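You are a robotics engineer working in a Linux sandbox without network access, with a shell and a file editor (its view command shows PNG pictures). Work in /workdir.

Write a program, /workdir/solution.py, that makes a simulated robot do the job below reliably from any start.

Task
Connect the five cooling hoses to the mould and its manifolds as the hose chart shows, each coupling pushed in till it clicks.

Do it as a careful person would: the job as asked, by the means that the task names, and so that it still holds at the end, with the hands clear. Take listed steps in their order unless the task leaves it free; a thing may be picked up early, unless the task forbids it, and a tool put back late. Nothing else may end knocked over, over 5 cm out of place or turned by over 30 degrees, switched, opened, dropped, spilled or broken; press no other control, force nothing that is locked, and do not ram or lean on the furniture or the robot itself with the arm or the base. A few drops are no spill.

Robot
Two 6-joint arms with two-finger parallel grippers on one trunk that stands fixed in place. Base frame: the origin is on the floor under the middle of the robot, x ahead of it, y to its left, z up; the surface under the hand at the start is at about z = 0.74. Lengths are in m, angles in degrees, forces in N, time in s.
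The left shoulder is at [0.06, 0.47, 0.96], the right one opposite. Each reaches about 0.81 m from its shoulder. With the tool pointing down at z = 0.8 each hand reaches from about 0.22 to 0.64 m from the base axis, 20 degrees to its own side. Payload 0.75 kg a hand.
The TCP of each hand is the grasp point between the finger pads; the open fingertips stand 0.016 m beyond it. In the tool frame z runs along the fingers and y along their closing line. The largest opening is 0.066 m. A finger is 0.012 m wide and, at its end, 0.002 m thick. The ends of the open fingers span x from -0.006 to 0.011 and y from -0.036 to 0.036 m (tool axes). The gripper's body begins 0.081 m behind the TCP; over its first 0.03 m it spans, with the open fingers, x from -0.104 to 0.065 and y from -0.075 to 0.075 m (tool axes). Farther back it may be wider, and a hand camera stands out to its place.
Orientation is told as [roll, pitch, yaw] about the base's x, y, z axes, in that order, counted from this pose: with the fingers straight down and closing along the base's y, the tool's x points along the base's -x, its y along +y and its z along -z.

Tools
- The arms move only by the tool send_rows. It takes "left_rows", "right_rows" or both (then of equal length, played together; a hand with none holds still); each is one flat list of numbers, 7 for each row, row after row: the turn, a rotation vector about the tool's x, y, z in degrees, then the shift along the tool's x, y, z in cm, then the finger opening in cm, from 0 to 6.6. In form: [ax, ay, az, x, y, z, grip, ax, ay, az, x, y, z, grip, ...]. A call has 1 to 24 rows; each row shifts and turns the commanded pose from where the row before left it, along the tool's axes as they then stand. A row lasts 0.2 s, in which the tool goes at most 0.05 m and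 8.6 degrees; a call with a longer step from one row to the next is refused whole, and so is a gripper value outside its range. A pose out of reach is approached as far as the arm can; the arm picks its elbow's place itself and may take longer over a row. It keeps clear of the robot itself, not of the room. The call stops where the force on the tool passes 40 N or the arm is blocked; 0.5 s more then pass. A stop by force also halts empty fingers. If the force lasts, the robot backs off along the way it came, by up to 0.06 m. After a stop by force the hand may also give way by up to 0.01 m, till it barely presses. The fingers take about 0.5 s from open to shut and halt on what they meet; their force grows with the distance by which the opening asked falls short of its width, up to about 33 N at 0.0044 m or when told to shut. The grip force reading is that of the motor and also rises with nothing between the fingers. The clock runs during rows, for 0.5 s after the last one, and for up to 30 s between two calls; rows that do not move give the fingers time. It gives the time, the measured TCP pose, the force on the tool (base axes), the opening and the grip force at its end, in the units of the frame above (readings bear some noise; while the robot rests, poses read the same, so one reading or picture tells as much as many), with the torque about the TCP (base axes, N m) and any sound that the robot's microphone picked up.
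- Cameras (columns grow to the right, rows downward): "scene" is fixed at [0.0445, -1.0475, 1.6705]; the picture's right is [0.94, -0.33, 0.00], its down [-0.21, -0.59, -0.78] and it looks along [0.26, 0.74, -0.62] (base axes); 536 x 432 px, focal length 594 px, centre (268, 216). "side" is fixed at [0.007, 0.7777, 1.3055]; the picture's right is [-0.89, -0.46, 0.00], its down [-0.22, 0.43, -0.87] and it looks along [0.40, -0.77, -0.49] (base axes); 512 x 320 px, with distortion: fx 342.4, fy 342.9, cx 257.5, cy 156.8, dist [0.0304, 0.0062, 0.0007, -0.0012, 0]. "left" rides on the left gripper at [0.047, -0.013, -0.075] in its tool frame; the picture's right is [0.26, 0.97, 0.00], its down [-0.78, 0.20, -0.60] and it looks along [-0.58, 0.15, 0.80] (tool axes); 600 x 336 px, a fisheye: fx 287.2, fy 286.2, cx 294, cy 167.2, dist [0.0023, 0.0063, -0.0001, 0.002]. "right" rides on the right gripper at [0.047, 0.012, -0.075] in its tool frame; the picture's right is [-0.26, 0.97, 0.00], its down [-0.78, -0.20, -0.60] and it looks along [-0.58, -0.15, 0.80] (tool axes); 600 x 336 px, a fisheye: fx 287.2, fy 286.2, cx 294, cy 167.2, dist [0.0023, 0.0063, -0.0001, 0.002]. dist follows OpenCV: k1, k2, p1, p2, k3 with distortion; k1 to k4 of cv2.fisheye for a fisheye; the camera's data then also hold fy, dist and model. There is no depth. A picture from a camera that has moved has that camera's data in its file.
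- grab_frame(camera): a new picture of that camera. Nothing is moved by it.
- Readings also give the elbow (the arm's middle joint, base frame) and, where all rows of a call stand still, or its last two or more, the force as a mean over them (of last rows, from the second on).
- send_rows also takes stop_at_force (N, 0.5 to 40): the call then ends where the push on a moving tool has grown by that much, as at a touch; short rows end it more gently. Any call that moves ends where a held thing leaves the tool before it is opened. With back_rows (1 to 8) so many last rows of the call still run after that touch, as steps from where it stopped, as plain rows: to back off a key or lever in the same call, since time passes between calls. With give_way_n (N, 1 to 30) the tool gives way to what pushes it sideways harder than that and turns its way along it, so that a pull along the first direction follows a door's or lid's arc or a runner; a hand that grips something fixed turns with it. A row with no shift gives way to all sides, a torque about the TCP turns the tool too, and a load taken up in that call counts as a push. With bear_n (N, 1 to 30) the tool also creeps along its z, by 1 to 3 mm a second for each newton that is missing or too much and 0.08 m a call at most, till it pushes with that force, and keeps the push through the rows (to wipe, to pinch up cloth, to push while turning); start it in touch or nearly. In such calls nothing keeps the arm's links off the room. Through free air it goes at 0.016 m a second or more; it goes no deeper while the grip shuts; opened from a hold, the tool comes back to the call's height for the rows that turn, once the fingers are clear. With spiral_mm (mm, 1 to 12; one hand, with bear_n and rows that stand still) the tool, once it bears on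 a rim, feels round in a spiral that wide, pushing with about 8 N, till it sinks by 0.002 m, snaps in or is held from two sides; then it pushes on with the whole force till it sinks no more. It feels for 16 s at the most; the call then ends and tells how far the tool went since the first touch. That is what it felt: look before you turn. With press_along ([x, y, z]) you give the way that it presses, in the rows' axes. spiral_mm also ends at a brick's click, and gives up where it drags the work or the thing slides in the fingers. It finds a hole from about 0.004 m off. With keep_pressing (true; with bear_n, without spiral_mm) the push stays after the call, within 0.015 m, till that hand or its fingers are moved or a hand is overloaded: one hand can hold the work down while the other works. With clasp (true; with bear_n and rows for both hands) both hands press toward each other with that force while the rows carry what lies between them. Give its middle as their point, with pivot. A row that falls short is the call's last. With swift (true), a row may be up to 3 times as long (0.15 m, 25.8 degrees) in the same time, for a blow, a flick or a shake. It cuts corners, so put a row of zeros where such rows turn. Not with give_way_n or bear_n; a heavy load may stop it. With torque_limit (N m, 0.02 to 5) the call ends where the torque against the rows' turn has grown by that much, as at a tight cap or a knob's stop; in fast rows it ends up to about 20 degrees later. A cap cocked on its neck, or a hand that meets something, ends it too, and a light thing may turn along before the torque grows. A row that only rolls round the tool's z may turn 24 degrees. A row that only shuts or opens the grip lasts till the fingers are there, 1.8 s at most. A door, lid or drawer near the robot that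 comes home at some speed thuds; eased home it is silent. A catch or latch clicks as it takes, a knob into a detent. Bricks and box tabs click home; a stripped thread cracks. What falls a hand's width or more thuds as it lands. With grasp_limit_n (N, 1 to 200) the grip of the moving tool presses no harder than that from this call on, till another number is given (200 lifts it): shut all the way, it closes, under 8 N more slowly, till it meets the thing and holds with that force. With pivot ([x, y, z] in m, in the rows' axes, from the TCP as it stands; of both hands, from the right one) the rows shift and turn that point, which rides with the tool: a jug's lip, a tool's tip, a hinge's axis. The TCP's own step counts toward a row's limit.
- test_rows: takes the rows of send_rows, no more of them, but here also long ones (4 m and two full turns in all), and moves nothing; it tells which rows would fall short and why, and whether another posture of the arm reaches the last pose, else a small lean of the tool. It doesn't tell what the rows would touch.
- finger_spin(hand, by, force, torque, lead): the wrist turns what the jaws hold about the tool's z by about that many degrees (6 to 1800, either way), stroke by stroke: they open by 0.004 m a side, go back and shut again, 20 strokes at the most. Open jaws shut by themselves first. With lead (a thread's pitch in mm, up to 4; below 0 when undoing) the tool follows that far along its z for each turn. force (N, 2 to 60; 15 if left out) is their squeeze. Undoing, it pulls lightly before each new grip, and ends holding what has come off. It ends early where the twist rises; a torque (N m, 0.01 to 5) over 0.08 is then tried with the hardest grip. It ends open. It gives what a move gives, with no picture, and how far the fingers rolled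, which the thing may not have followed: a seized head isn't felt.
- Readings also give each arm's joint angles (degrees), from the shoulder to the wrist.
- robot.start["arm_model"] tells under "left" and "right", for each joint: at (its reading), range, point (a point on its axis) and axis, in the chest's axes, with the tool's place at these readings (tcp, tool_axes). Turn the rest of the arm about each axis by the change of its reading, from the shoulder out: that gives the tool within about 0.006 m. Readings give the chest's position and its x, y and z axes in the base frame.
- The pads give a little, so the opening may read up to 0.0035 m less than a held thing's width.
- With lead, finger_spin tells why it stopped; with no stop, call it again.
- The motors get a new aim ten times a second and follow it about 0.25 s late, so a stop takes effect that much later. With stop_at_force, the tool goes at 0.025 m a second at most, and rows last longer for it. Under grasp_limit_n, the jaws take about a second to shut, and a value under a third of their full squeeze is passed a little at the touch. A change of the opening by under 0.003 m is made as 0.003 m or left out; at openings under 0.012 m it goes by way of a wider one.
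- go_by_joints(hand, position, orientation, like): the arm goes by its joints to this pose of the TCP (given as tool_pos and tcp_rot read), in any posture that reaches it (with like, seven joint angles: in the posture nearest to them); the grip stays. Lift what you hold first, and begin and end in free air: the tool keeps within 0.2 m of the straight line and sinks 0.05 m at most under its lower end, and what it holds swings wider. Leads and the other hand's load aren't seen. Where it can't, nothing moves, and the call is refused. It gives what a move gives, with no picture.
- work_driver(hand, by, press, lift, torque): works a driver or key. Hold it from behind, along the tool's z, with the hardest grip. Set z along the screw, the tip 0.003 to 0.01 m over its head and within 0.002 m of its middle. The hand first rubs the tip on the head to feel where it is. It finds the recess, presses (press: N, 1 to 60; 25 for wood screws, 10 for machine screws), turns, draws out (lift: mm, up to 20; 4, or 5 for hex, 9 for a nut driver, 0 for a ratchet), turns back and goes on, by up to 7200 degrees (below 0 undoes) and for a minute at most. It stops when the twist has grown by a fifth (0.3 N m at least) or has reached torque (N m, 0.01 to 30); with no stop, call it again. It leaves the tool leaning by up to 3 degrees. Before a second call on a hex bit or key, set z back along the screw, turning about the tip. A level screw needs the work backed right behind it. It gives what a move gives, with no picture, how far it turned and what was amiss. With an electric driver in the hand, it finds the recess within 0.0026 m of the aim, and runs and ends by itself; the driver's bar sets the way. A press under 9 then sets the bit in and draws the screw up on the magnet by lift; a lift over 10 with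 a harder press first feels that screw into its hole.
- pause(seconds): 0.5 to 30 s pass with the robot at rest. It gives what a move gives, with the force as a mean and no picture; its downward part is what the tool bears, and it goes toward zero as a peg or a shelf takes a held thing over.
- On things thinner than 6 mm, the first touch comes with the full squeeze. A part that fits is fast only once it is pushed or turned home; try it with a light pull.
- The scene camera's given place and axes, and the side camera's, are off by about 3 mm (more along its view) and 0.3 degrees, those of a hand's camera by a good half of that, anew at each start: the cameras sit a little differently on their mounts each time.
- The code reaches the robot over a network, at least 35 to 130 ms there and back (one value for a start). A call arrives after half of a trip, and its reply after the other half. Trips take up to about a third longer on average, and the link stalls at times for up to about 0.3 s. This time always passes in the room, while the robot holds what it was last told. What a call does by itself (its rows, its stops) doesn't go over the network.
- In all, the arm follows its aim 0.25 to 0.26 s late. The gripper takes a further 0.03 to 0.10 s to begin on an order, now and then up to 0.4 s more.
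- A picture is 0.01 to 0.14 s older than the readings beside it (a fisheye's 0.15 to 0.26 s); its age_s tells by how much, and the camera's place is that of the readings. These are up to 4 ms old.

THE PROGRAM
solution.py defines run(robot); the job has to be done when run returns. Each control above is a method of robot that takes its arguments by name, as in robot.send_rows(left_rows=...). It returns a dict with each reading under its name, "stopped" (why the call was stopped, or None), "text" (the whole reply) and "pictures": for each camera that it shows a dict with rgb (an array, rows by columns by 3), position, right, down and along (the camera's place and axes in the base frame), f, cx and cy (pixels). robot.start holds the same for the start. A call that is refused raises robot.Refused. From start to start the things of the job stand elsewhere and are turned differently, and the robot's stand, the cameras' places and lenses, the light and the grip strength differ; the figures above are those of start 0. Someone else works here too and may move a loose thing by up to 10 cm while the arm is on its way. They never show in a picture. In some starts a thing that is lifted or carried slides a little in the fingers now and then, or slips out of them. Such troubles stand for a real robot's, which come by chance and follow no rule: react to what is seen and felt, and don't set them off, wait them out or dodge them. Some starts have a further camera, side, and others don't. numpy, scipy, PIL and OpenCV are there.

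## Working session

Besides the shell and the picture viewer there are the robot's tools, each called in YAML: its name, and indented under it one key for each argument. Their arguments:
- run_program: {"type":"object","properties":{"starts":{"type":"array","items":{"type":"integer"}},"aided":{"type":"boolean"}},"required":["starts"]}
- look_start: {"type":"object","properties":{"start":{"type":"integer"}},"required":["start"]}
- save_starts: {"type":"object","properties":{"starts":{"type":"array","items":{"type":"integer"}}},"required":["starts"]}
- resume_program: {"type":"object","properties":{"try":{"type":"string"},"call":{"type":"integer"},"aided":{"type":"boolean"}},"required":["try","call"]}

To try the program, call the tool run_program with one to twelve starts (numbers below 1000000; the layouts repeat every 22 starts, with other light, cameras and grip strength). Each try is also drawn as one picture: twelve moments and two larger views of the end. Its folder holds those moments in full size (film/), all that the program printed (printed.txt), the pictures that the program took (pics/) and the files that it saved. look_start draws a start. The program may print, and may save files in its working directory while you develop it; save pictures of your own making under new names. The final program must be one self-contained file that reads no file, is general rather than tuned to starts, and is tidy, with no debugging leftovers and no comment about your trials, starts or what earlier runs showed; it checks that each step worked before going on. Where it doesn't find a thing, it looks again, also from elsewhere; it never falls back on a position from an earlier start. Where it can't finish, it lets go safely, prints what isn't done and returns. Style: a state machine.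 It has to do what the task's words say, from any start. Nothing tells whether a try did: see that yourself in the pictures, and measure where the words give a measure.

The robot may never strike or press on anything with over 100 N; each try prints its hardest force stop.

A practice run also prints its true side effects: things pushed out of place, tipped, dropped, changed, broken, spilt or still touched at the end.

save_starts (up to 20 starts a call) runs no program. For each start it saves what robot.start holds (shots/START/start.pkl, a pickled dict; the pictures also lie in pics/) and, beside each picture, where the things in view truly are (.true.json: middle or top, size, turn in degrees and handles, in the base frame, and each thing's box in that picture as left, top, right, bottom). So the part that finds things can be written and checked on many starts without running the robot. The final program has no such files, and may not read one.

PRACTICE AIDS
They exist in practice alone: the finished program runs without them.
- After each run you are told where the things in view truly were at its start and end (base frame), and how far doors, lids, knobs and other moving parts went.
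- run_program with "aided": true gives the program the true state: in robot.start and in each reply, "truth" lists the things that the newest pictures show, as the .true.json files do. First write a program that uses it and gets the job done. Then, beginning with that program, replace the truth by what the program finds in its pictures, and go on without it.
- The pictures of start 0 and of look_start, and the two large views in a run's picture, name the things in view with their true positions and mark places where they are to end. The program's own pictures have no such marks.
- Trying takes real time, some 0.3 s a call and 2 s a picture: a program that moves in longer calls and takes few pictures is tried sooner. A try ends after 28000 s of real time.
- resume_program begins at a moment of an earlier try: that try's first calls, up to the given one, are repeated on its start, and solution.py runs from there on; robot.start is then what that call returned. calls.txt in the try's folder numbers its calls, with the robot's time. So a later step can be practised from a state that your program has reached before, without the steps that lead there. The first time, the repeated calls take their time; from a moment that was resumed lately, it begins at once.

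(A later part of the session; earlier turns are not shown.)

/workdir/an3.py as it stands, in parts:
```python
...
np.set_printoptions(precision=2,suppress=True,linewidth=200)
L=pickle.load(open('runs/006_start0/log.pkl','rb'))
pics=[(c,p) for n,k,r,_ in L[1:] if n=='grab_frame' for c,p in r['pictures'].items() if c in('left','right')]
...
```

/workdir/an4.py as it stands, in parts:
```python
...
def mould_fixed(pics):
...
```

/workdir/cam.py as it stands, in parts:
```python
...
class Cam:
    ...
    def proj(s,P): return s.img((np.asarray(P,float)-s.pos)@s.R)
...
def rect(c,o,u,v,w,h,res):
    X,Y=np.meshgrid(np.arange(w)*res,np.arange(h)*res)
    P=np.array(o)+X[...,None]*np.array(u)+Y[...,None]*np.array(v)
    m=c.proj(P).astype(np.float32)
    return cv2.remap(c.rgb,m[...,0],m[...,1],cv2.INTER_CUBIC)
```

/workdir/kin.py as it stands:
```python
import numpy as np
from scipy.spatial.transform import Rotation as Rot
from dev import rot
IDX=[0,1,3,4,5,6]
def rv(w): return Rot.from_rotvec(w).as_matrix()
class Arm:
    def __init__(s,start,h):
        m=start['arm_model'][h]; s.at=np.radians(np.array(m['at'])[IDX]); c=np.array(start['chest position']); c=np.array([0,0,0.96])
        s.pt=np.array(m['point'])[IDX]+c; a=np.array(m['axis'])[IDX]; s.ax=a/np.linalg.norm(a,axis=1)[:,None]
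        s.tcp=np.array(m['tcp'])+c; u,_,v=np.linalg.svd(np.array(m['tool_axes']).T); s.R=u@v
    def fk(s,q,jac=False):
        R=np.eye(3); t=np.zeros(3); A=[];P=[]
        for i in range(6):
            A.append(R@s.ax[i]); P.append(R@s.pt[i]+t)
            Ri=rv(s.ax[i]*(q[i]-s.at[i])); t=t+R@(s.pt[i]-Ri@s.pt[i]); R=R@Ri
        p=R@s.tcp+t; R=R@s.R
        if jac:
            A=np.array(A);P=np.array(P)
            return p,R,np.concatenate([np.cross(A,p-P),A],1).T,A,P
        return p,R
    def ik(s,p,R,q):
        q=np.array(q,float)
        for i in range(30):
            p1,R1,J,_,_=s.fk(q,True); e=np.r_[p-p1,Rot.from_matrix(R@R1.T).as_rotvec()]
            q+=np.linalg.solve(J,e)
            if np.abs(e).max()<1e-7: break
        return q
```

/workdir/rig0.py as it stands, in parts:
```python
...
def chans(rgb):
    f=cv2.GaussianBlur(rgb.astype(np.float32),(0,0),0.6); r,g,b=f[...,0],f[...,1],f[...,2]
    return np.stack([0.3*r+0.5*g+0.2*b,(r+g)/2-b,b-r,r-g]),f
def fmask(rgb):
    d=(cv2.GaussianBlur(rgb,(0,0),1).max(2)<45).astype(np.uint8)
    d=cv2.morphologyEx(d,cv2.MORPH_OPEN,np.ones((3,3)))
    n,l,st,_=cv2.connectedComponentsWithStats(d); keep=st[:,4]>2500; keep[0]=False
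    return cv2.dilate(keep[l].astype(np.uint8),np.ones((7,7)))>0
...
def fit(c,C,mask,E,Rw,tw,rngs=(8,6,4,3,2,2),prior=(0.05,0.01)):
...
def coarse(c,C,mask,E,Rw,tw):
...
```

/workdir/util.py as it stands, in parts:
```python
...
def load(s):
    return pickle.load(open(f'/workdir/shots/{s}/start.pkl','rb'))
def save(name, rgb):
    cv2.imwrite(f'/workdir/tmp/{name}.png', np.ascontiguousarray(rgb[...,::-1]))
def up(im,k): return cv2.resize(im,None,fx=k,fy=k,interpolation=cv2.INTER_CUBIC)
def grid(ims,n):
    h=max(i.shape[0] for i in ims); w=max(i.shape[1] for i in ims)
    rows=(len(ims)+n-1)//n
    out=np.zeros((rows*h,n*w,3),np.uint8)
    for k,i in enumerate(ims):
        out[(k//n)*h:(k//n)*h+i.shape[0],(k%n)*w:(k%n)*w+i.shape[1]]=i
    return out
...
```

```bash
cd /workdir; cat > an5.py <<'E'
from an4 import *
out={}
for s in (0,1,4):
  L=pickle.load(open(f'runs/006_start{s}/log.pkl','rb'))
  fx=[q for n,k,r,_ in L[1:] if n=='grab_frame' for c,q in r['pictures'].items() if c in('scene','side')]
  x,y,a=mould_fixed(fx); tw=np.array([0.54,y,0.74]); Rw=np.eye(3); print(x,y,a)
  last=L[0][2]
  for n,k,r,_ in L[1:]:
    if n!='grab_frame': last=r; continue
    h=k['camera']
    if h not in('left','right'): continue
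    q=r['pictures'][h]; c=Cam(q); C,_=chans(c.rgb); m=fmask(c.rgb); coarse(c,C,m,E,Rw,tw); f=fit(c,C,m,E,Rw,tw,rngs=(8,6,5,4,3,3,2,2,2))
    if f is None or f['inl']<60 or f['inl']/f['tot']<0.55: print('bad',f and (f['inl'],f['tot'])); continue
    c0=Cam(q)
    out.setdefault((s,h),[]).append(dict(p=c.pos,R=c.R,p0=c0.pos,R0=c0.R,H=f['H'],q=np.radians(np.array(last[h+'_joint angles'])[IDX]),tp=np.array(last[h+'_tool_pos']),tr=rot(last[h+'_tcp_rot']),F=np.r_[last[h+'_ft_force'],last[h+'_torque']],start=L[0][2]['arm_model']))
pickle.dump(out,open('tmp/poses.pkl','wb'))
for k,v in out.items():
    print(k)
    for e in v[::2]: print(np.degrees(e['q']).round(0),'dp',(e['p']-e['p0'])*1e3,'dR base',np.degrees(Rot.from_matrix(e['R']@e['R0'].T).as_rotvec()),'dR tool',e['tr'].T@np.degrees(Rot.from_matrix(e['R']@e['R0'].T).as_rotvec()))
E
python3 an5.py | head -90
```

```text
0.548 -0.00899999999999987 -0.017453292519943295
bad (np.int64(138), 335)
bad (np.int64(54), 177)
bad (np.int64(65), 162)
bad (np.int64(34), 56)
bad (np.int64(59), 139)
bad (np.int64(92), 201)
0.536 0.042000000000000176 0.0
bad (np.int64(86), 204)
bad (np.int64(70), 223)
bad (np.int64(73), 247)
bad (np.int64(80), 254)
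bad (np.int64(54), 173)
bad (np.int64(51), 295)
bad (np.int64(132), 242)
bad (np.int64(59), 253)
bad (np.int64(138), 261)
bad (np.int64(58), 105)
bad (np.int64(57), 80)
bad (np.int64(173), 326)
bad (np.int64(32), 148)
bad (np.int64(26), 79)
bad (np.int64(30), 43)
bad (np.int64(92), 228)
bad (np.int64(27), 102)
bad (np.int64(43), 119)
bad (np.int64(120), 290)
bad (np.int64(57), 88)
0.542 0.051000000000000184 0.0
bad (np.int64(83), 177)
bad (np.int64(112), 230)
bad (np.int64(79), 145)
bad (np.int64(47), 70)
bad (np.int64(59), 69)
bad (np.int64(58), 114)
bad (np.int64(73), 282)
(0, 'left')
[ -8. -16. 133.  22.  67. -63.] dp [ 12.58 -17.36  -2.63] dR base [ 1.71  0.74 -2.2 ] dR tool [-0.15  2.23  1.82]
[59. 41. 54. -5. 73. 67.] dp [ 8.23 -7.46 -5.13] dR base [ 1.22 -1.12 -1.59] dR tool [-0.79 -1.01  1.9 ]
[ 55.  11. 107. -29.  47.  84.] dp [  9.38 -11.33  -2.92] dR base [ 1.42 -0.79 -2.09] dR tool [-0.13 -0.76  2.53]
[-13.  -8. 130.  28.  49. -71.] dp [  8.54 -17.45  -2.81] dR base [ 1.89  0.4  -2.45] dR tool [-0.07  1.65  2.65]
[ 65.  15. 117. -35.  40. 101.] dp [ 11.04 -11.34   0.22] dR base [ 1.07 -0.59 -2.47] dR tool [ 0.17 -0.45  2.72]
[62. 45. 54. -1. 73. 57.] dp [ 9.21 -6.63 -4.  ] dR base [ 1.01 -1.05 -1.72] dR tool [-0.94 -0.77  1.9 ]
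[ 66.  54.  53. -31.  66.  85.] dp [ 7.94 -7.95  1.21] dR base [ 1.23 -0.56 -1.64] dR tool [-0.17 -0.67  2.02]
[ 42.  22. 117. -22.  28.  68.] dp [  8.83 -12.46   0.84] dR base [ 1.26  0.37 -2.91] dR tool [-0.4   0.43  3.13]
[ 34.  23. 106. -12.  41.  56.] dp [  7.17 -13.23  -2.2 ] dR base [ 1.4  -0.09 -2.62] dR tool [-0.72 -0.32  2.86]
[37. 27. 97.  6. 56. 21.] dp [  9.36 -11.2   -2.52] dR base [ 1.11 -0.04 -2.57] dR tool [-1.19  0.39  2.5 ]
[ 22.  20. 111.  15.  49.  10.] dp [  7.07 -14.45  -2.95] dR base [ 1.34 -0.09 -2.46] dR tool [-1.43  0.42  2.37]
[ 40.  18. 121. -44.  26.  91.] dp [  8.35 -14.26  -0.53] dR base [ 1.49 -0.09 -2.62] dR tool [-0.06 -0.14  3.01]
[ 51.  44.  73. -13.  48.  45.] dp [ 7.37 -9.86 -0.96] dR base [ 1.46 -0.41 -2.09] dR tool [-0.76  0.03  2.46]
[ 49.  35.  87. -20.  47.  62.] dp [  7.47 -10.79  -1.37] dR base [ 1.41 -0.44 -2.28] dR tool [-0.58 -0.46  2.62]
[ 51.  36.  86. -21.  47.  65.] dp [  7.64 -10.32  -1.47] dR base [ 1.37 -0.5  -2.32] dR tool [-0.48 -0.48  2.65]
[ 53.  38.  86. -22.  45.  68.] dp [  7.76 -10.15  -0.16] dR base [ 1.32 -0.36 -2.36] dR tool [-0.43 -0.35  2.67]
[ 55.  45.  73. -21.  52.  66.] dp [ 6.82 -9.33 -0.52] dR base [ 1.33 -0.42 -2.2 ] dR tool [-0.49 -0.42  2.53]
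[ 59.  43.  72. -20.  57.  68.] dp [ 7.97 -8.46 -0.81] dR base [ 1.34 -0.4  -2.06] dR tool [-0.57 -0.44  2.38]
[ 59.  40.  77. -21.  54.  71.] dp [ 8.06 -8.63 -0.51] dR base [ 1.26 -0.57 -2.17] dR tool [-0.42 -0.55  2.47]
[ 56.  40.  78. -20.  54.  67.] dp [ 8.07 -9.22 -0.79] dR base [ 1.29 -0.51 -2.17] dR tool [-0.5  -0.54  2.47]
(0, 'right')
[ 31.   2. 126.   3.  50.   9.] dp [12.01 -3.13 -1.33] dR base [ 1.24 -0.29  2.61] dR tool [-1.15 -0.57 -2.61]
[42. 13. 86.  4. 83. 43.] dp [10.55 -7.95 -4.56] dR base [1.95 0.11 3.17] dR tool [-1.7  0.2 -3.3]
[68. 44. 47. -6. 86. 70.] dp [ 9.19 25.11  1.86] dR base [1.84 1.03 4.39] dR tool [-2.28  1.11 -4.16]
[-18.  -9. 128.  18.  71. -60.] dp [ 9.08 -0.56 -3.68] dR base [ 0.24 -2.44  2.17] dR tool [ 0.85 -1.36 -2.86]
[ 47.   4. 105. -11.  63.  59.] dp [10.42 -7.94 -2.7 ] dR base [0.97 0.57 3.3 ] dR tool [-1.59  0.76 -3.01]
[ 40.  18. 104.  -1.  53.  34.] dp [10.37 -7.67 -0.89] dR base [ 1.36 -0.01  2.97] dR tool [-1.6  -0.04 -2.85]
[49. 39. 79. -7. 49. 65.] dp [  7.48 -10.72   0.88] dR base [0.89 0.16 3.06] dR tool [-1.4   0.81 -2.75]
[39. 32. 92. 19. 50. 20.] dp [10.13 -8.62 -0.5 ] dR base [ 1.66 -0.84  2.48] dR tool [-1.47 -0.33 -2.71]
[ 48.  25. 110. -41.  27.  88.] dp [ 8.24 -8.8   1.66] dR base [-0.19  0.8   2.73] dR tool [-1.03  1.2  -2.38]
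[47. 39. 82. -3. 49. 36.] dp [ 9.63 -9.7   1.15] dR base [1.17 0.22 2.92] dR tool [-1.65  0.13 -2.68]
[43. 40. 82.  2. 54. 42.] dp [ 8.27 -9.65  0.47] dR base [1.46 0.   3.  ] dR tool [-1.57  0.21 -2.93]
[ 47.  29. 101.  -3.  19.  32.] dp [11.06 -9.12  1.55] dR base [ 0.3  -0.8   2.18] dR tool [-1.09 -0.32 -2.05]
[49. 41. 75. -9. 53. 48.] dp [  8.72 -10.69   0.79] dR base [0.88 0.44 3.08] dR tool [-1.6   0.47 -2.76]
[ 37.  21. 121. -27.  20.  74.] dp [ 9.21 -6.31  2.19] dR base [0.14 0.61 2.66] dR tool [-0.86  1.03 -2.38]
[ 56.  46.  68. -15.  54.  50.] dp [  9.56 -11.47   2.37] dR base [0.73 0.81 3.19] dR tool [-1.8   0.61 -2.78]
[ 53.  33.  92. -22.  46.  66.] dp [ 9.28 -9.4   2.66] dR base [0.51 1.23 2.99] dR tool [-1.46  1.2  -2.68]
[ 52.  33.  93. -22.  44.  66.] dp [ 8.63 -8.93  2.15] dR base [0.44 1.02 2.9 ] dR tool [-1.36  1.   -2.6 ]
[ 55.  31.  98. -24.  41.  72.] dp [ 9.27 -8.82  3.46] dR base [0.43 1.29 2.92] dR tool [-1.4   1.31 -2.6 ]
[ 56.  32.  99. -25.  41.  74.] dp [ 9.45 -8.79  4.82] dR base [0.44 1.58 2.88] dR tool [-1.36  1.55 -2.59]
[ 60.  36.  92. -24.  46.  76.] dp [ 9.69 -9.24  5.53] dR base [0.48 1.69 2.87] dR tool [-1.4   1.66 -2.58]
[ 58.  35.  95. -25.  43.  75.] dp [ 9.57 -9.75  5.32] dR base [0.52 1.65 3.02] dR tool [-1.48  1.62 -2.71]
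[ 58.  28.  99. -23.  46.  74.] dp [ 9.89 -9.36  2.39] dR base [0.46 1.24 2.98] dR tool [-1.42  1.23 -2.66]
(1, 'left')
[ 31.  -9. 120.  -0.  58.  10.] dp [ 13.23 -17.83  -5.6 ] dR base [-2.47 -0.03  7.51] dR tool [ 0.79 -1.14 -7.78]
[ 42.  14. 114.  -9.  36.  39.] dp [ 10.86 -17.41  -2.05] dR base [-3.17  0.3   7.35] dR tool [ 0.98 -0.79 -7.91]
[ 41.   8. 110.  10.  56.  39.] dp [ 13.25 -16.54  -4.66] dR base [-0.63  0.46  8.08] dR tool [ 0.87 -0.89 -8.03]
[ 48.  15. 100.   4.  60.  46.] dp [ 12.36 -16.15  -4.84] dR base [-1.16  0.06  7.99] dR tool [ 0.98 -0.8  -7.98]
[  2. -12. 125.   9.  59. -31.] dp [  8.52 -15.46  -9.07] dR base [-2.21 -0.65  7.46] dR tool [ 0.2  -2.08 -7.52]
[55. 15. 83.  8. 76. 58.] dp [ 12.57 -13.35  -7.09] dR base [-0.86  0.54  7.9 ] dR tool [ 1.26 -0.63 -7.84]
[ 60.  55.  52. -12.  58.  51.] dp [  9.39 -12.28  -0.73] dR base [-3.34  1.14  7.21] dR tool [ 1.13 -0.23 -7.94]
[44. 44. 69.  8. 64. 32.] dp [  9.57 -14.64  -3.73] dR base [-0.51  0.22  7.99] dR tool [ 0.78 -0.86 -7.92]
[46. 27. 97. -6. 38. 42.] dp [ 10.05 -15.78  -1.51] dR base [-3.1   0.82  7.39] dR tool [ 0.97 -0.64 -7.97]
```

```bash
cd /workdir; cat > an6.py <<'E'
from util import *
from kin import *
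from scipy.optimize import least_squares
np.set_printoptions(precision=2,suppress=True,linewidth=200)
out=pickle.load(open('tmp/poses.pkl','rb'))
def prep(e,h):
    A=Arm({'arm_model':e['start'],'chest position':0},h); q=A.ik(e['tp'],e['tr'],e['q']); p,R,J,ax,P=A.fk(q,True)
    Jc=np.concatenate([np.cross(ax,e['p0']-P),ax],1).T
    # gravity moments of point masses at elbow, wrist, gripper middle
    pts=[P[2],P[4],0.5*(P[4]+p)]; first=[1,2,3]; m=[0.7,0.6,0.9]
    tau=np.zeros(6)
    for j in range(6):
        for x,f,mm in zip(pts,[1,2,5],m):
            if j<=f: tau[j]+=ax[j]@np.cross(x-P[j],[0,0,-9.8*mm])
    e.update(J=Jc,tau=tau,y=np.r_[e['p']-e['p0'],Rot.from_matrix(e['R']@e['R0'].T).as_rotvec()],qq=q,Jt=J)
for (s,h),v in out.items():
    for e in v: prep(e,h)
def design(e,h,grav,cam):
    J=e['J']; k=0 if h=='left' else 1
    M=np.zeros((6,6)); M[:3,:3]=np.eye(3); M[:3,3:]=np.cross(np.eye(3),e['p0']-[0.54,0,0.74]).T; M[3:,3:]=np.eye(3)
    Cm=np.zeros((6,6)); Cm[:3,:3]=e['tr']; Cm[3:,3:]=e['tr']
    B=np.concatenate([J,J*e['tau']*grav,Cm*cam],1); Z=np.zeros_like(B)
    return np.concatenate([M]+([B,Z] if k==0 else [Z,B]),1)
sig=np.r_[[0.02]*3,0.001,0.001,0.02,np.tile(np.r_[[0.08]*6,[0.01]*6,[0.002]*3,[0.004]*3],2)]
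for grav,cam in ((0,1),(1,1)):
  for s in (0,1,4):
    es=[(e,h) for h in('left','right') for e in out.get((s,h),[])]
    X=np.array([design(e,h,grav,cam) for e,h in es]); Y=np.array([e['y'] for e,h in es])
    Cs=[np.linalg.inv(e['H'])*0.5**2+np.diag([0.0004**2]*3+[0.002**2]*3) for e,h in es]; w=np.ones(len(es))
    for it in range(8):
        W=np.array([np.linalg.inv(c) for c in Cs])*w[:,None,None]
        x=np.linalg.solve(np.einsum('nia,nij,njb->ab',X,W,X)+np.diag(1/sig**2),np.einsum('nia,nij,nj->a',X,W,Y))
        r=Y-X@x; chi=np.array([a@np.linalg.inv(c)@a for a,c in zip(r,Cs)]); w=1/(1+chi/15)
    ok=chi<40
    print('grav',grav,s,len(es),ok.sum(),'rms',r[ok].std(0)*([1e3]*3+[57.3]*3),'mould',x[:6]*([1e3]*3+[57.3]*3))
    for k in (0,1):
        z=x[6+18*k:24+18*k]; print('   off',np.degrees(z[:6]),'comp',np.degrees(z[6:12]),'cam',z[12:15]*1e3,np.degrees(z[15:]))
    if grav and s==0:
        for (e,h),a in list(zip(es,r))[::2]: print(h,a*([1e3]*3+[57.3]*3),np.degrees(np.linalg.solve(e['J'],a)),e['tau'])
E
python3 an6.py
```

```text
grav 0 0 84 54 rms [1.02 1.2  1.21 0.12 0.27 0.08] mould [ 10.6  -11.9    0.33   0.07   0.13  -0.33]
   off [ 0.99 -0.48  1.03 -1.49  0.08 -0.21] comp [0. 0. 0. 0. 0. 0.] cam [-3.8   0.23  2.17] [0.07 0.1  0.01]
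   off [ 0.56 -0.33  0.42  1.32 -1.03 -3.36] comp [0. 0. 0. 0. 0. 0.] cam [-4.7  -0.59  1.53] [-0.07  0.23 -0.02]
grav 0 1 70 55 rms [1.13 1.3  0.97 0.11 0.19 0.13] mould [ 9.02 -2.73  0.55 -0.09  0.04  0.43]
   off [ 0.69  0.8  -0.38 -0.05 -1.15  8.16] comp [0. 0. 0. 0. 0. 0.] cam [-2.84  1.88 -0.74] [ 0.36 -0.1  -0.04]
   off [ 0.38  0.15  0.36 -0.63  1.67 -0.07] comp [0. 0. 0. 0. 0. 0.] cam [-7.7   2.28  1.88] [ 0.14 -0.13 -0.05]
grav 0 4 83 67 rms [1.07 1.47 1.23 0.13 0.27 0.12] mould [ 9.62 -2.69 -0.34  0.    0.09 -0.59]
   off [-0.97 -0.89  1.8   3.64 -0.8  -1.22] comp [0. 0. 0. 0. 0. 0.] cam [-0.81 -0.18 -1.34] [-0.11 -0.25  0.01]
   off [ 1.52  0.15  0.05 -1.68 -0.36 -3.2 ] comp [0. 0. 0. 0. 0. 0.] cam [-5.99  3.5  -0.54] [-0.2   0.12 -0.07]
grav 1 0 84 62 rms [0.97 1.14 1.07 0.14 0.28 0.16] mould [  7.   -14.26   3.89  -0.01   0.18  -0.34]
   off [ 0.7   0.21 -1.25 -1.64 -0.07 -0.42] comp [ 0.   -0.05  0.53  0.14  0.79  0.  ] cam [-3.75  1.29  4.79] [ 0.11  0.13 -0.  ]
   off [ 0.32  1.53 -1.98  1.43 -1.15 -3.64] comp [ 0.   -0.12  0.43  0.06  0.24  0.  ] cam [-4.7   0.14  2.25] [-0.15  0.08 -0.03]
left [ 2.03 -2.68  0.48  0.29 -0.37 -0.  ] [ 0.81  0.06 -0.24 -0.14 -0.53  0.74] [ 0.    3.38  3.9  -0.27 -0.08  0.  ]
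left [ 1.29  2.18 -0.74 -0.35 -0.46  0.05] [-0.19 -0.64  1.31 -0.22 -1.21 -0.01] [0.   9.8  4.56 0.07 0.17 0.  ]
left [ 0.28 -3.21 -0.77 -0.15 -0.39  0.12] [ 0.33  0.42 -0.39 -0.56 -0.08  0.84] [0.   6.66 4.14 0.28 0.15 0.  ]
left [-2.61 -1.34 -0.44  0.57 -0.92 -0.1 ] [ 0.32 -0.92  1.02 -0.   -1.17 -0.26] [ 0.    4.31  3.92 -0.26  0.08  0.  ]
left [ 1.47 -2.84  0.15  0.14  0.03  0.09] [-0.    0.48 -0.82  0.28  0.45 -0.32] [0.   6.34 3.47 0.24 0.03 0.  ]
left [ 2.47  3.13  0.05 -0.41 -0.29  0.02] [-0.37 -0.73  1.35 -0.02 -1.12 -0.34] [0.   9.97 4.47 0.01 0.12 0.  ]
left [ 0.38  1.34  0.95 -0.12  0.22  0.28] [-0.14 -0.36  0.5   0.22 -0.1   0.15] [ 0.   10.33  4.37  0.4   0.06  0.  ]
left [-0.59 -1.66  0.84  0.28  0.59 -0.2 ] [ 0.18  0.14 -0.53  1.11  0.88 -1.13] [0.   6.72 3.08 0.1  0.16 0.  ]
left [-1.04 -3.07 -0.61  0.12 -0.09 -0.12] [ 0.49  0.19 -0.2  -0.32  0.08  0.58] [0.   7.3  3.56 0.09 0.14 0.  ]
left [ 1.2   0.02  0.24 -0.11  0.16 -0.19] [-0.13  0.18 -0.34  0.2   0.26 -0.41] [ 0.    7.76  3.64 -0.06 -0.01  0.  ]
left [-1.38 -2.52 -0.05  0.18 -0.14  0.07] [ 0.48 -0.1   0.12 -0.26 -0.22  0.7 ] [ 0.    6.76  3.37 -0.13 -0.    0.  ]
left [-1.51 -3.26 -1.17  0.4   0.06  0.06] [ 0.68  0.36 -0.34 -0.23  0.69  0.68] [0.   6.42 3.23 0.18 0.08 0.  ]
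left [-0.22  1.5   0.41 -0.09 -0.04  0.1 ] [-0.09 -0.33  0.56 -0.04 -0.32  0.1 ] [0.   9.57 4.17 0.14 0.22 0.  ]
left [-0.72 -0.61 -0.48  0.03 -0.12  0.03] [ 0.14  0.02  0.06 -0.22 -0.06  0.32] [0.   8.69 3.93 0.19 0.13 0.  ]
left [-0.43 -0.27 -0.62 -0.01 -0.12 -0.01] [ 0.08  0.02  0.1  -0.19 -0.15  0.23] [0.   8.75 3.95 0.2  0.14 0.  ]
left [-0.31 -0.01  0.19  0.06  0.08  0.02] [ 0.02 -0.02 -0.02  0.08  0.12 -0.04] [0.   8.82 3.82 0.2  0.12 0.  ]
left [-0.77  0.81  0.19 -0.04  0.06  0.01] [-0.   -0.23  0.4   0.04 -0.17  0.05] [0.   9.57 4.07 0.22 0.12 0.  ]
left [ 0.19  1.01  0.07 -0.    0.19  0.08] [-0.12 -0.11  0.2   0.2  -0.03 -0.11] [0.   9.5  4.14 0.24 0.09 0.  ]
left [ 0.26  0.77  0.38 -0.08  0.01  0.03] [-0.08 -0.16  0.22  0.04 -0.14 -0.03] [0.   9.25 4.09 0.23 0.11 0.  ]
left [ 0.19  0.39  0.1  -0.05  0.01  0.04] [-0.05 -0.07  0.11  0.03 -0.08  0.  ] [0.   9.2  4.06 0.22 0.1  0.  ]
right [-0.44  4.31 -0.91 -0.1  -0.37 -0.11] [ 0.83  0.27 -0.21 -0.39 -0.38  1.17] [ 0.    5.    3.52 -0.03  0.03  0.  ]
right [ 0.51  1.3  -3.2   0.08 -0.57 -0.15] [ 0.17  0.1   0.36 -0.3  -0.97  0.31] [ 0.    7.05  4.3  -0.05 -0.04 -0.  ]
right [ 1.88 35.72  0.65  0.75 -0.21  0.67] [  1.21  10.33 -19.15   0.12   8.06  -0.27] [0.   9.9  4.45 0.09 0.04 0.  ]
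right [-6.24  8.62 -2.42 -0.92 -0.81 -0.32] [ 1.51 -1.85  2.23 -0.12 -1.94  1.45] [ 0.    4.01  3.72 -0.22 -0.17  0.  ]
right [ 1.03  1.81 -2.22  0.35 -0.47 -0.03] [ 0.12  0.26  0.11 -0.23 -0.89  0.39] [0.   6.02 4.3  0.14 0.11 0.  ]
right [-0.31  1.07 -0.73  0.07 -0.28  0.07] [ 0.19  0.04  0.06 -0.18 -0.36  0.22] [0.   7.08 3.81 0.01 0.08 0.  ]
right [-1.02 -0.09 -0.24  0.   -0.06  0.04] [ 0.09 -0.12  0.28 -0.09 -0.19  0.12] [0.   9.19 4.1  0.07 0.2  0.  ]
right [-0.93 -0.2  -0.21 -0.02 -0.02  0.06] [ 0.06 -0.1   0.23 -0.   -0.13 -0.03] [ 0.    8.29  3.74 -0.18  0.06  0.  ]
right [-0.86  1.03 -0.4  -0.06  0.24 -0.03] [ 0.15  0.12 -0.15  0.49  0.19 -0.3 ] [0.   7.39 3.5  0.19 0.15 0.  ]
right [-0.14 -1.16  0.27  0.02  0.04 -0.01] [-0.09 -0.18  0.3   0.07 -0.11 -0.12] [0.   8.98 3.92 0.03 0.15 0.  ]
right [-1.4  -0.19 -0.06 -0.12 -0.07  0.12] [ 0.13 -0.17  0.33 -0.16 -0.13  0.09] [ 0.    8.96  3.84 -0.02  0.07  0.  ]
right [-0.   -0.79 -0.61  0.18 -0.   -0.15] [-0.1  -0.05  0.27  0.17 -0.36 -0.04] [0.   8.09 3.82 0.01 0.46 0.  ]
right [-0.26 -1.13 -0.31  0.01 -0.05 -0.05] [-0.05 -0.19  0.42 -0.08 -0.27  0.07] [0.   9.34 4.15 0.1  0.16 0.  ]
right [-2.15  3.37  0.16 -0.27  0.66  0.03] [ 0.59  0.17 -0.44  1.26  0.94 -0.76] [0.   6.54 2.98 0.08 0.21 0.  ]
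right [ 1.09 -2.23  0.75  0.14  0.06 -0.01] [-0.26 -0.36  0.55  0.17 -0.33 -0.25] [0.   9.77 4.22 0.17 0.16 0.  ]
right [ 0.55  0.18  1.06 -0.    0.34 -0.02] [-0.12  0.03 -0.3   0.54  0.35 -0.54] [0.   8.4  3.78 0.19 0.1  0.  ]
right [-0.28  0.6   0.53 -0.08  0.2  -0.09] [ 0.05  0.05 -0.22  0.25  0.35 -0.13] [0.   8.32 3.73 0.18 0.11 0.  ]
right [ 0.4   0.46  1.63 -0.02  0.44 -0.  ] [-0.11 -0.01 -0.37  0.83  0.48 -0.84] [0.   8.04 3.57 0.18 0.1  0.  ]
right [ 0.64  0.31  2.84 -0.07  0.67 -0.02] [-0.2  -0.12 -0.48  1.28  0.73 -1.34] [0.   7.99 3.45 0.18 0.07 0.  ]
right [ 1.49  0.22  3.5   0.01  0.63 -0.1 ] [-0.31 -0.16 -0.52  1.15  0.7  -1.2 ] [0.   8.43 3.61 0.2  0.06 0.  ]
right [ 1.11 -0.48  3.26  0.01  0.66  0.09] [-0.32 -0.25 -0.31  1.24  0.53 -1.46] [0.   8.3  3.52 0.19 0.06 0.  ]
right [ 1.44  0.05  0.8   0.07  0.19 -0.02] [-0.22  0.05 -0.27  0.39  0.13 -0.5 ] [0.   7.83 3.69 0.2  0.08 0.  ]
grav 1 1 70 57 rms [0.66 0.87 0.76 0.12 0.2  0.1 ] mould [ 6.08 -3.43  6.5  -0.03  0.04  0.39]
   off [ 0.4   2.91 -2.7   0.26 -1.56  7.79] comp [ 0.   -0.16  0.55  0.44 -0.66  0.  ] cam [-3.52  2.36  0.45] [ 0.34 -0.43 -0.04]
   off [-0.09  3.11 -2.8  -0.69  1.92 -0.5 ] comp [ 0.   -0.17  0.44 -0.17 -1.31 -0.  ] cam [-4.4   2.01  0.5 ] [-0.11 -0.17 -0.04]
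grav 1 4 83 68 rms [0.95 1.48 1.07 0.15 0.29 0.13] mould [ 7.87 -2.58  2.68 -0.04  0.11 -0.54]
   off [-1.06 -0.41  0.65  3.65 -1.01 -1.39] comp [ 0.   -0.02  0.25  0.36  0.94 -0.  ] cam [-1.1   0.05  0.3 ] [-0.12 -0.32  0.01]
   off [ 1.29  1.23 -1.7  -1.59 -0.45 -3.41] comp [ 0.   -0.08  0.38  0.03  0.3   0.  ] cam [-4.99  3.54  0.8 ] [-0.25  0.03 -0.06]
```

```bash
cd /workdir; cat > an7.py <<'E'
from an4 import *
L=pickle.load(open('runs/006_start0/log.pkl','rb'))
pics=[(c,q) for n,k,r,_ in L[1:] if n=='grab_frame' for c,q in r['pictures'].items() if c in('left','right')]
T=[t for t in json.load(open('shots/0/pics/000_scene.true.json'))['things'] if 'coupling' in t['name']]
tw=np.array([0.54,0.0,0.74]);Rw=np.eye(3);ims=[]
for i in (14,20,22,24,26,58,60,62):
    c=Cam(pics[i][1]); C,_=chans(c.rgb); m=fmask(c.rgb); coarse(c,C,m,E,Rw,tw); f=fit(c,C,m,E,Rw,tw,rngs=(8,6,5,4,3,3,2,2,2))
    for t in T:
        P=np.array(t['centre']); a=np.radians(t['yaw']+90); u=np.array([np.cos(a),np.sin(a),0]); v=np.cross(P-c.pos,u); v/=np.linalg.norm(v)
        uv=c.proj([P-0.03*u,P,P+0.03*u])
        if (uv<5).any() or (uv[:,1]>330).any() or (uv[:,0]>595).any() or m[uv[:,1].astype(int),uv[:,0].astype(int)].any() or np.linalg.norm(P-c.pos)>0.19: continue
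        im=rect(c,P-0.04*u-0.015*v,u,v,800,300,0.0001)
        for k in range(0,800,50): cv2.line(im,(k,0),(k,300 if k==400 else 12),(0,255,0),1); cv2.putText(im,str(k//10-40),(k,25),0,0.4,(0,255,0))
        for k in range(0,300,50): cv2.line(im,(0,k),(800 if k==150 else 12,k),(0,255,0),1)
        cv2.putText(im,'view %.0f'%np.degrees(np.arccos((P-c.pos)@u/np.linalg.norm(P-c.pos))),(20,290),0,0.6,(0,255,0))
        ims.append(im)
save('c',grid(ims[:10],2))
E
python3 an7.py
```

```text
(no output)
```

View /workdir/tmp/c.png

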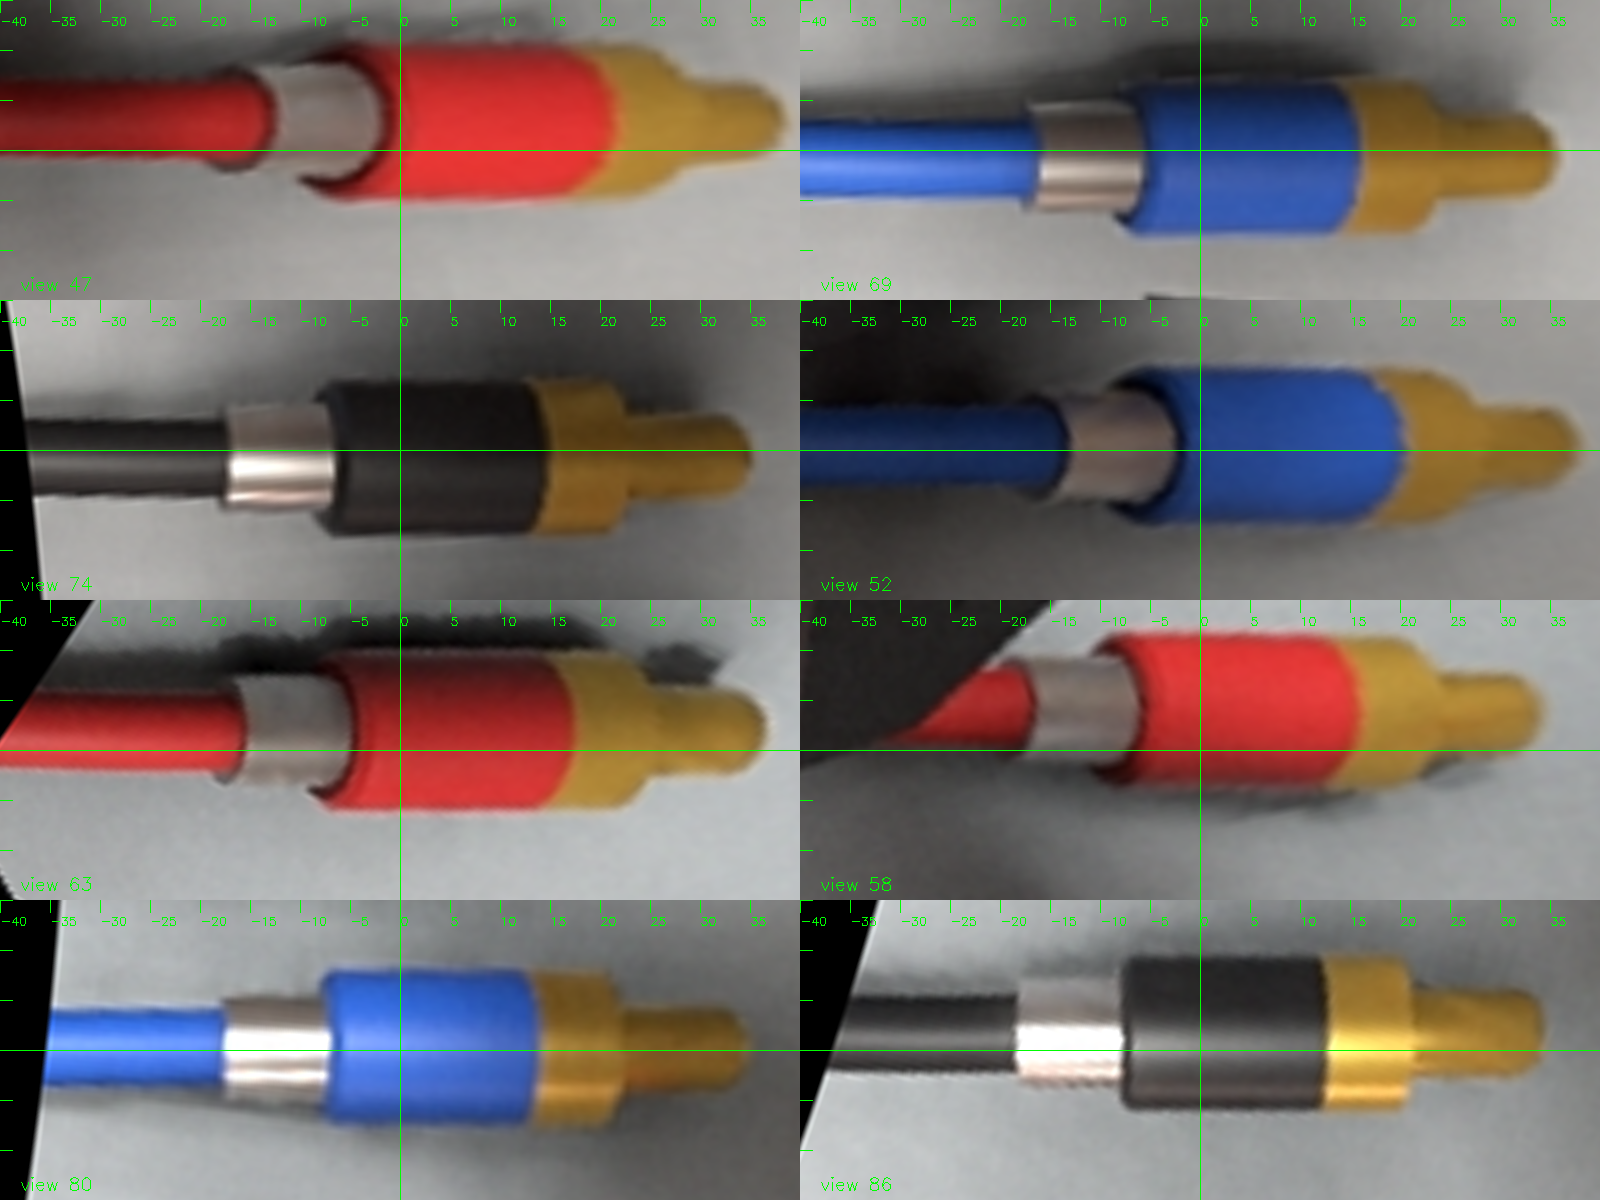

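```bash
mkdir -p /workdir/src; cd /workdir; cat > src/a_geometry.py <<'E'
import itertools
import math

import cv2
import numpy as np
from scipy import ndimage

# ---------------------------------------------------------------- geometry

X, Y, Z = np.eye(3)
SIDES = ("left", "right")


def unit(v):
    v = np.asarray(v, float)
    return v / (np.linalg.norm(v, axis=-1, keepdims=True) + 1e-12)


def rotation(vector):
    return cv2.Rodrigues(np.asarray(vector, float))[0]


def rotation_vector(matrix):
    return cv2.Rodrigues(np.ascontiguousarray(matrix))[0].ravel() if np.trace(matrix) < 2.999 else \
        np.array([matrix[2, 1] - matrix[1, 2], matrix[0, 2] - matrix[2, 0], matrix[1, 0] - matrix[0, 1]]) / 2


def orthonormal(matrix):
    u, _, v = np.linalg.svd(matrix)
    return u @ v


class Pose:
    """A rigid transform: rotation R and position p."""

    def __init__(self, R, p):
        self.R, self.p = R, np.asarray(p, float)

    def __matmul__(self, other):
        return Pose(self.R @ other.R, self.R @ other.p + self.p)

    def __call__(self, points):
        return np.asarray(points) @ self.R.T + self.p

    def inverse(self):
        return Pose(self.R.T, -self.R.T @ self.p)

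    def plus(self, twist):
        """Shifted by twist[:3] and turned about its own origin by twist[3:], both in the outer axes."""
        return Pose(rotation(twist[3:]) @ self.R, self.p + twist[:3])

    def minus(self, other):
        return np.r_[self.p - other.p, rotation_vector(self.R @ other.R.T)]

    def shifted(self, shift):
        return Pose(self.R, self.p + shift)


def tool_axes(roll, pitch, yaw):
    """The tool's axes for the robot's roll, pitch and yaw in degrees."""
    roll, pitch, yaw = np.radians([roll, pitch, yaw])
    return rotation(yaw * Z) @ rotation(pitch * Y) @ rotation(roll * X) @ np.diag([-1.0, 1.0, -1.0])
E
cat > src/b_camera.py <<'E'
# ---------------------------------------------------------------- pictures

LIGHT, YELLOW, BLUE, RED = range(4)


class View:
    """One picture of a hand's fisheye camera, with the camera's pose in the mould's frame."""

    def __init__(self, picture, side, opening):
        self.rgb, self.side, self.opening = picture["rgb"], side, opening
        self.focal = np.array([picture["f"], picture.get("fy", picture["f"])])
        self.centre = np.array([picture["cx"], picture["cy"]])
        self.dist = np.asarray(picture.get("dist", np.zeros(4)), float)
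        self.reported = Pose(orthonormal(np.array([picture["right"], picture["down"], picture["along"]]).T),
                             picture["position"])
        self.pose = self.reported
        self.smooth = cv2.GaussianBlur(self.rgb.astype(np.float32), (0, 0), 0.7)
        r, g, b = np.moveaxis(self.smooth, -1, 0)
        self.channels = np.stack([0.3 * r + 0.5 * g + 0.2 * b, (r + g) / 2 - b, b - r, r - g])
        self.hidden = np.zeros(r.shape, bool)

    def spread(self, angle):
        k, a2 = self.dist, angle * angle
        return 1 + a2 * (k[0] + a2 * (k[1] + a2 * (k[2] + a2 * k[3])))

    def image_of(self, local):
        """Pixels of points given in the camera's own axes."""
        radius = np.hypot(local[..., 0], local[..., 1]) + 1e-12
        angle = np.arctan2(radius, local[..., 2])
        return local[..., :2] * (angle * self.spread(np.minimum(angle, 1.4)) / radius)[..., None] * self.focal + self.centre

    def project(self, points):
        return self.image_of((np.asarray(points) - self.pose.p) @ self.pose.R)

    def rays(self, pixels):
        flat = (np.asarray(pixels, float) - self.centre) / self.focal
        radius = np.linalg.norm(flat, axis=-1) + 1e-12
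        angle = radius
        for _ in range(5):
            angle = radius / self.spread(angle)
        local = np.concatenate([flat * (np.sin(angle) / radius)[..., None], np.cos(angle)[..., None]], -1)
        return local @ self.pose.R.T

    def shows(self, pixels, margin=3):
        """Which pixels lie in the picture and are not covered by the fingers."""
        height, width = self.hidden.shape
        u, v = np.moveaxis(np.round(pixels).astype(int), -1, 0)
        inside = (u >= margin) & (u < width - margin) & (v >= margin) & (v < height - margin)
        return inside & ~self.hidden[np.clip(v, 0, height - 1), np.clip(u, 0, width - 1)]

    def normals(self, points, tangents, outward):
        """Pixels of edge points, and the edges' unit normals in the picture, pointing outward."""
        pixels = self.project(points)
        along = self.project(points + 1e-4 * tangents) - pixels
        normals = unit(np.stack([-along[..., 1], along[..., 0]], -1))
        away = self.project(points + 1e-4 * outward) - pixels
        return pixels, normals * np.where((normals * away).sum(-1) < 0, -1, 1)[..., None]

    def edges(self, pixels, normals, channel, sign, reach, least=4.0):
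        """Looks along each normal for a step of the given sign. Gives which were found, and their pixels."""
        steps = np.arange(-reach - 1.5, reach + 1.51, 0.5)
        line = pixels[:, None] + steps[None, :, None] * normals[:, None]
        layer = np.broadcast_to(channel[:, None], line.shape[:2])
        profile = ndimage.map_coordinates(self.channels, [layer, line[..., 1], line[..., 0]], order=1, mode="nearest")
        slope = (profile[:, 2:] - profile[:, :-2]) * sign[:, None]
        steps = steps[1:-1]
        best = np.argmax(slope[:, 1:-1] * np.exp(-0.5 * (steps[1:-1] / reach) ** 2), 1) + 1
        rows = np.arange(len(pixels))
        before, peak, after = slope[rows, best - 1], slope[rows, best], slope[rows, best + 1]
        offset = steps[best] + 0.25 * (before - after) / np.minimum(before - 2 * peak + after, -1e-6)
        found = (peak > least) & (peak >= before) & (peak >= after)
        spots = pixels + np.where(found, offset, 0)[:, None] * normals
        return found & self.shows(spots), spots
E
cat > an8.py <<'E'
# finger outline in pictures at several openings
from util import *
L=pickle.load(open('runs/004_start0/log.pkl','rb'))
ims=[r['pictures']['left']['rgb'] for n,k,r in L if n=='grab_frame' and 'left' in r['pictures']]
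out=[]
for i in (4,9,5):
    im=up((255*(ims[i]/255.)**0.5).astype(np.uint8),2)
    for k in range(0,600,20):
        cv2.line(im,(2*k,0),(2*k,8),(0,255,0)); 
        if k%100==0: cv2.putText(im,str(k),(2*k,20),0,0.4,(0,255,0))
        for j in range(0,336,20): cv2.circle(im,(2*k,2*j),1 if k%100 or j%100 else 3,(0,255,0),-1)
    out.append(im)
save('c',grid(out,1))
E
python3 an8.py
```

```text
(no output)
```

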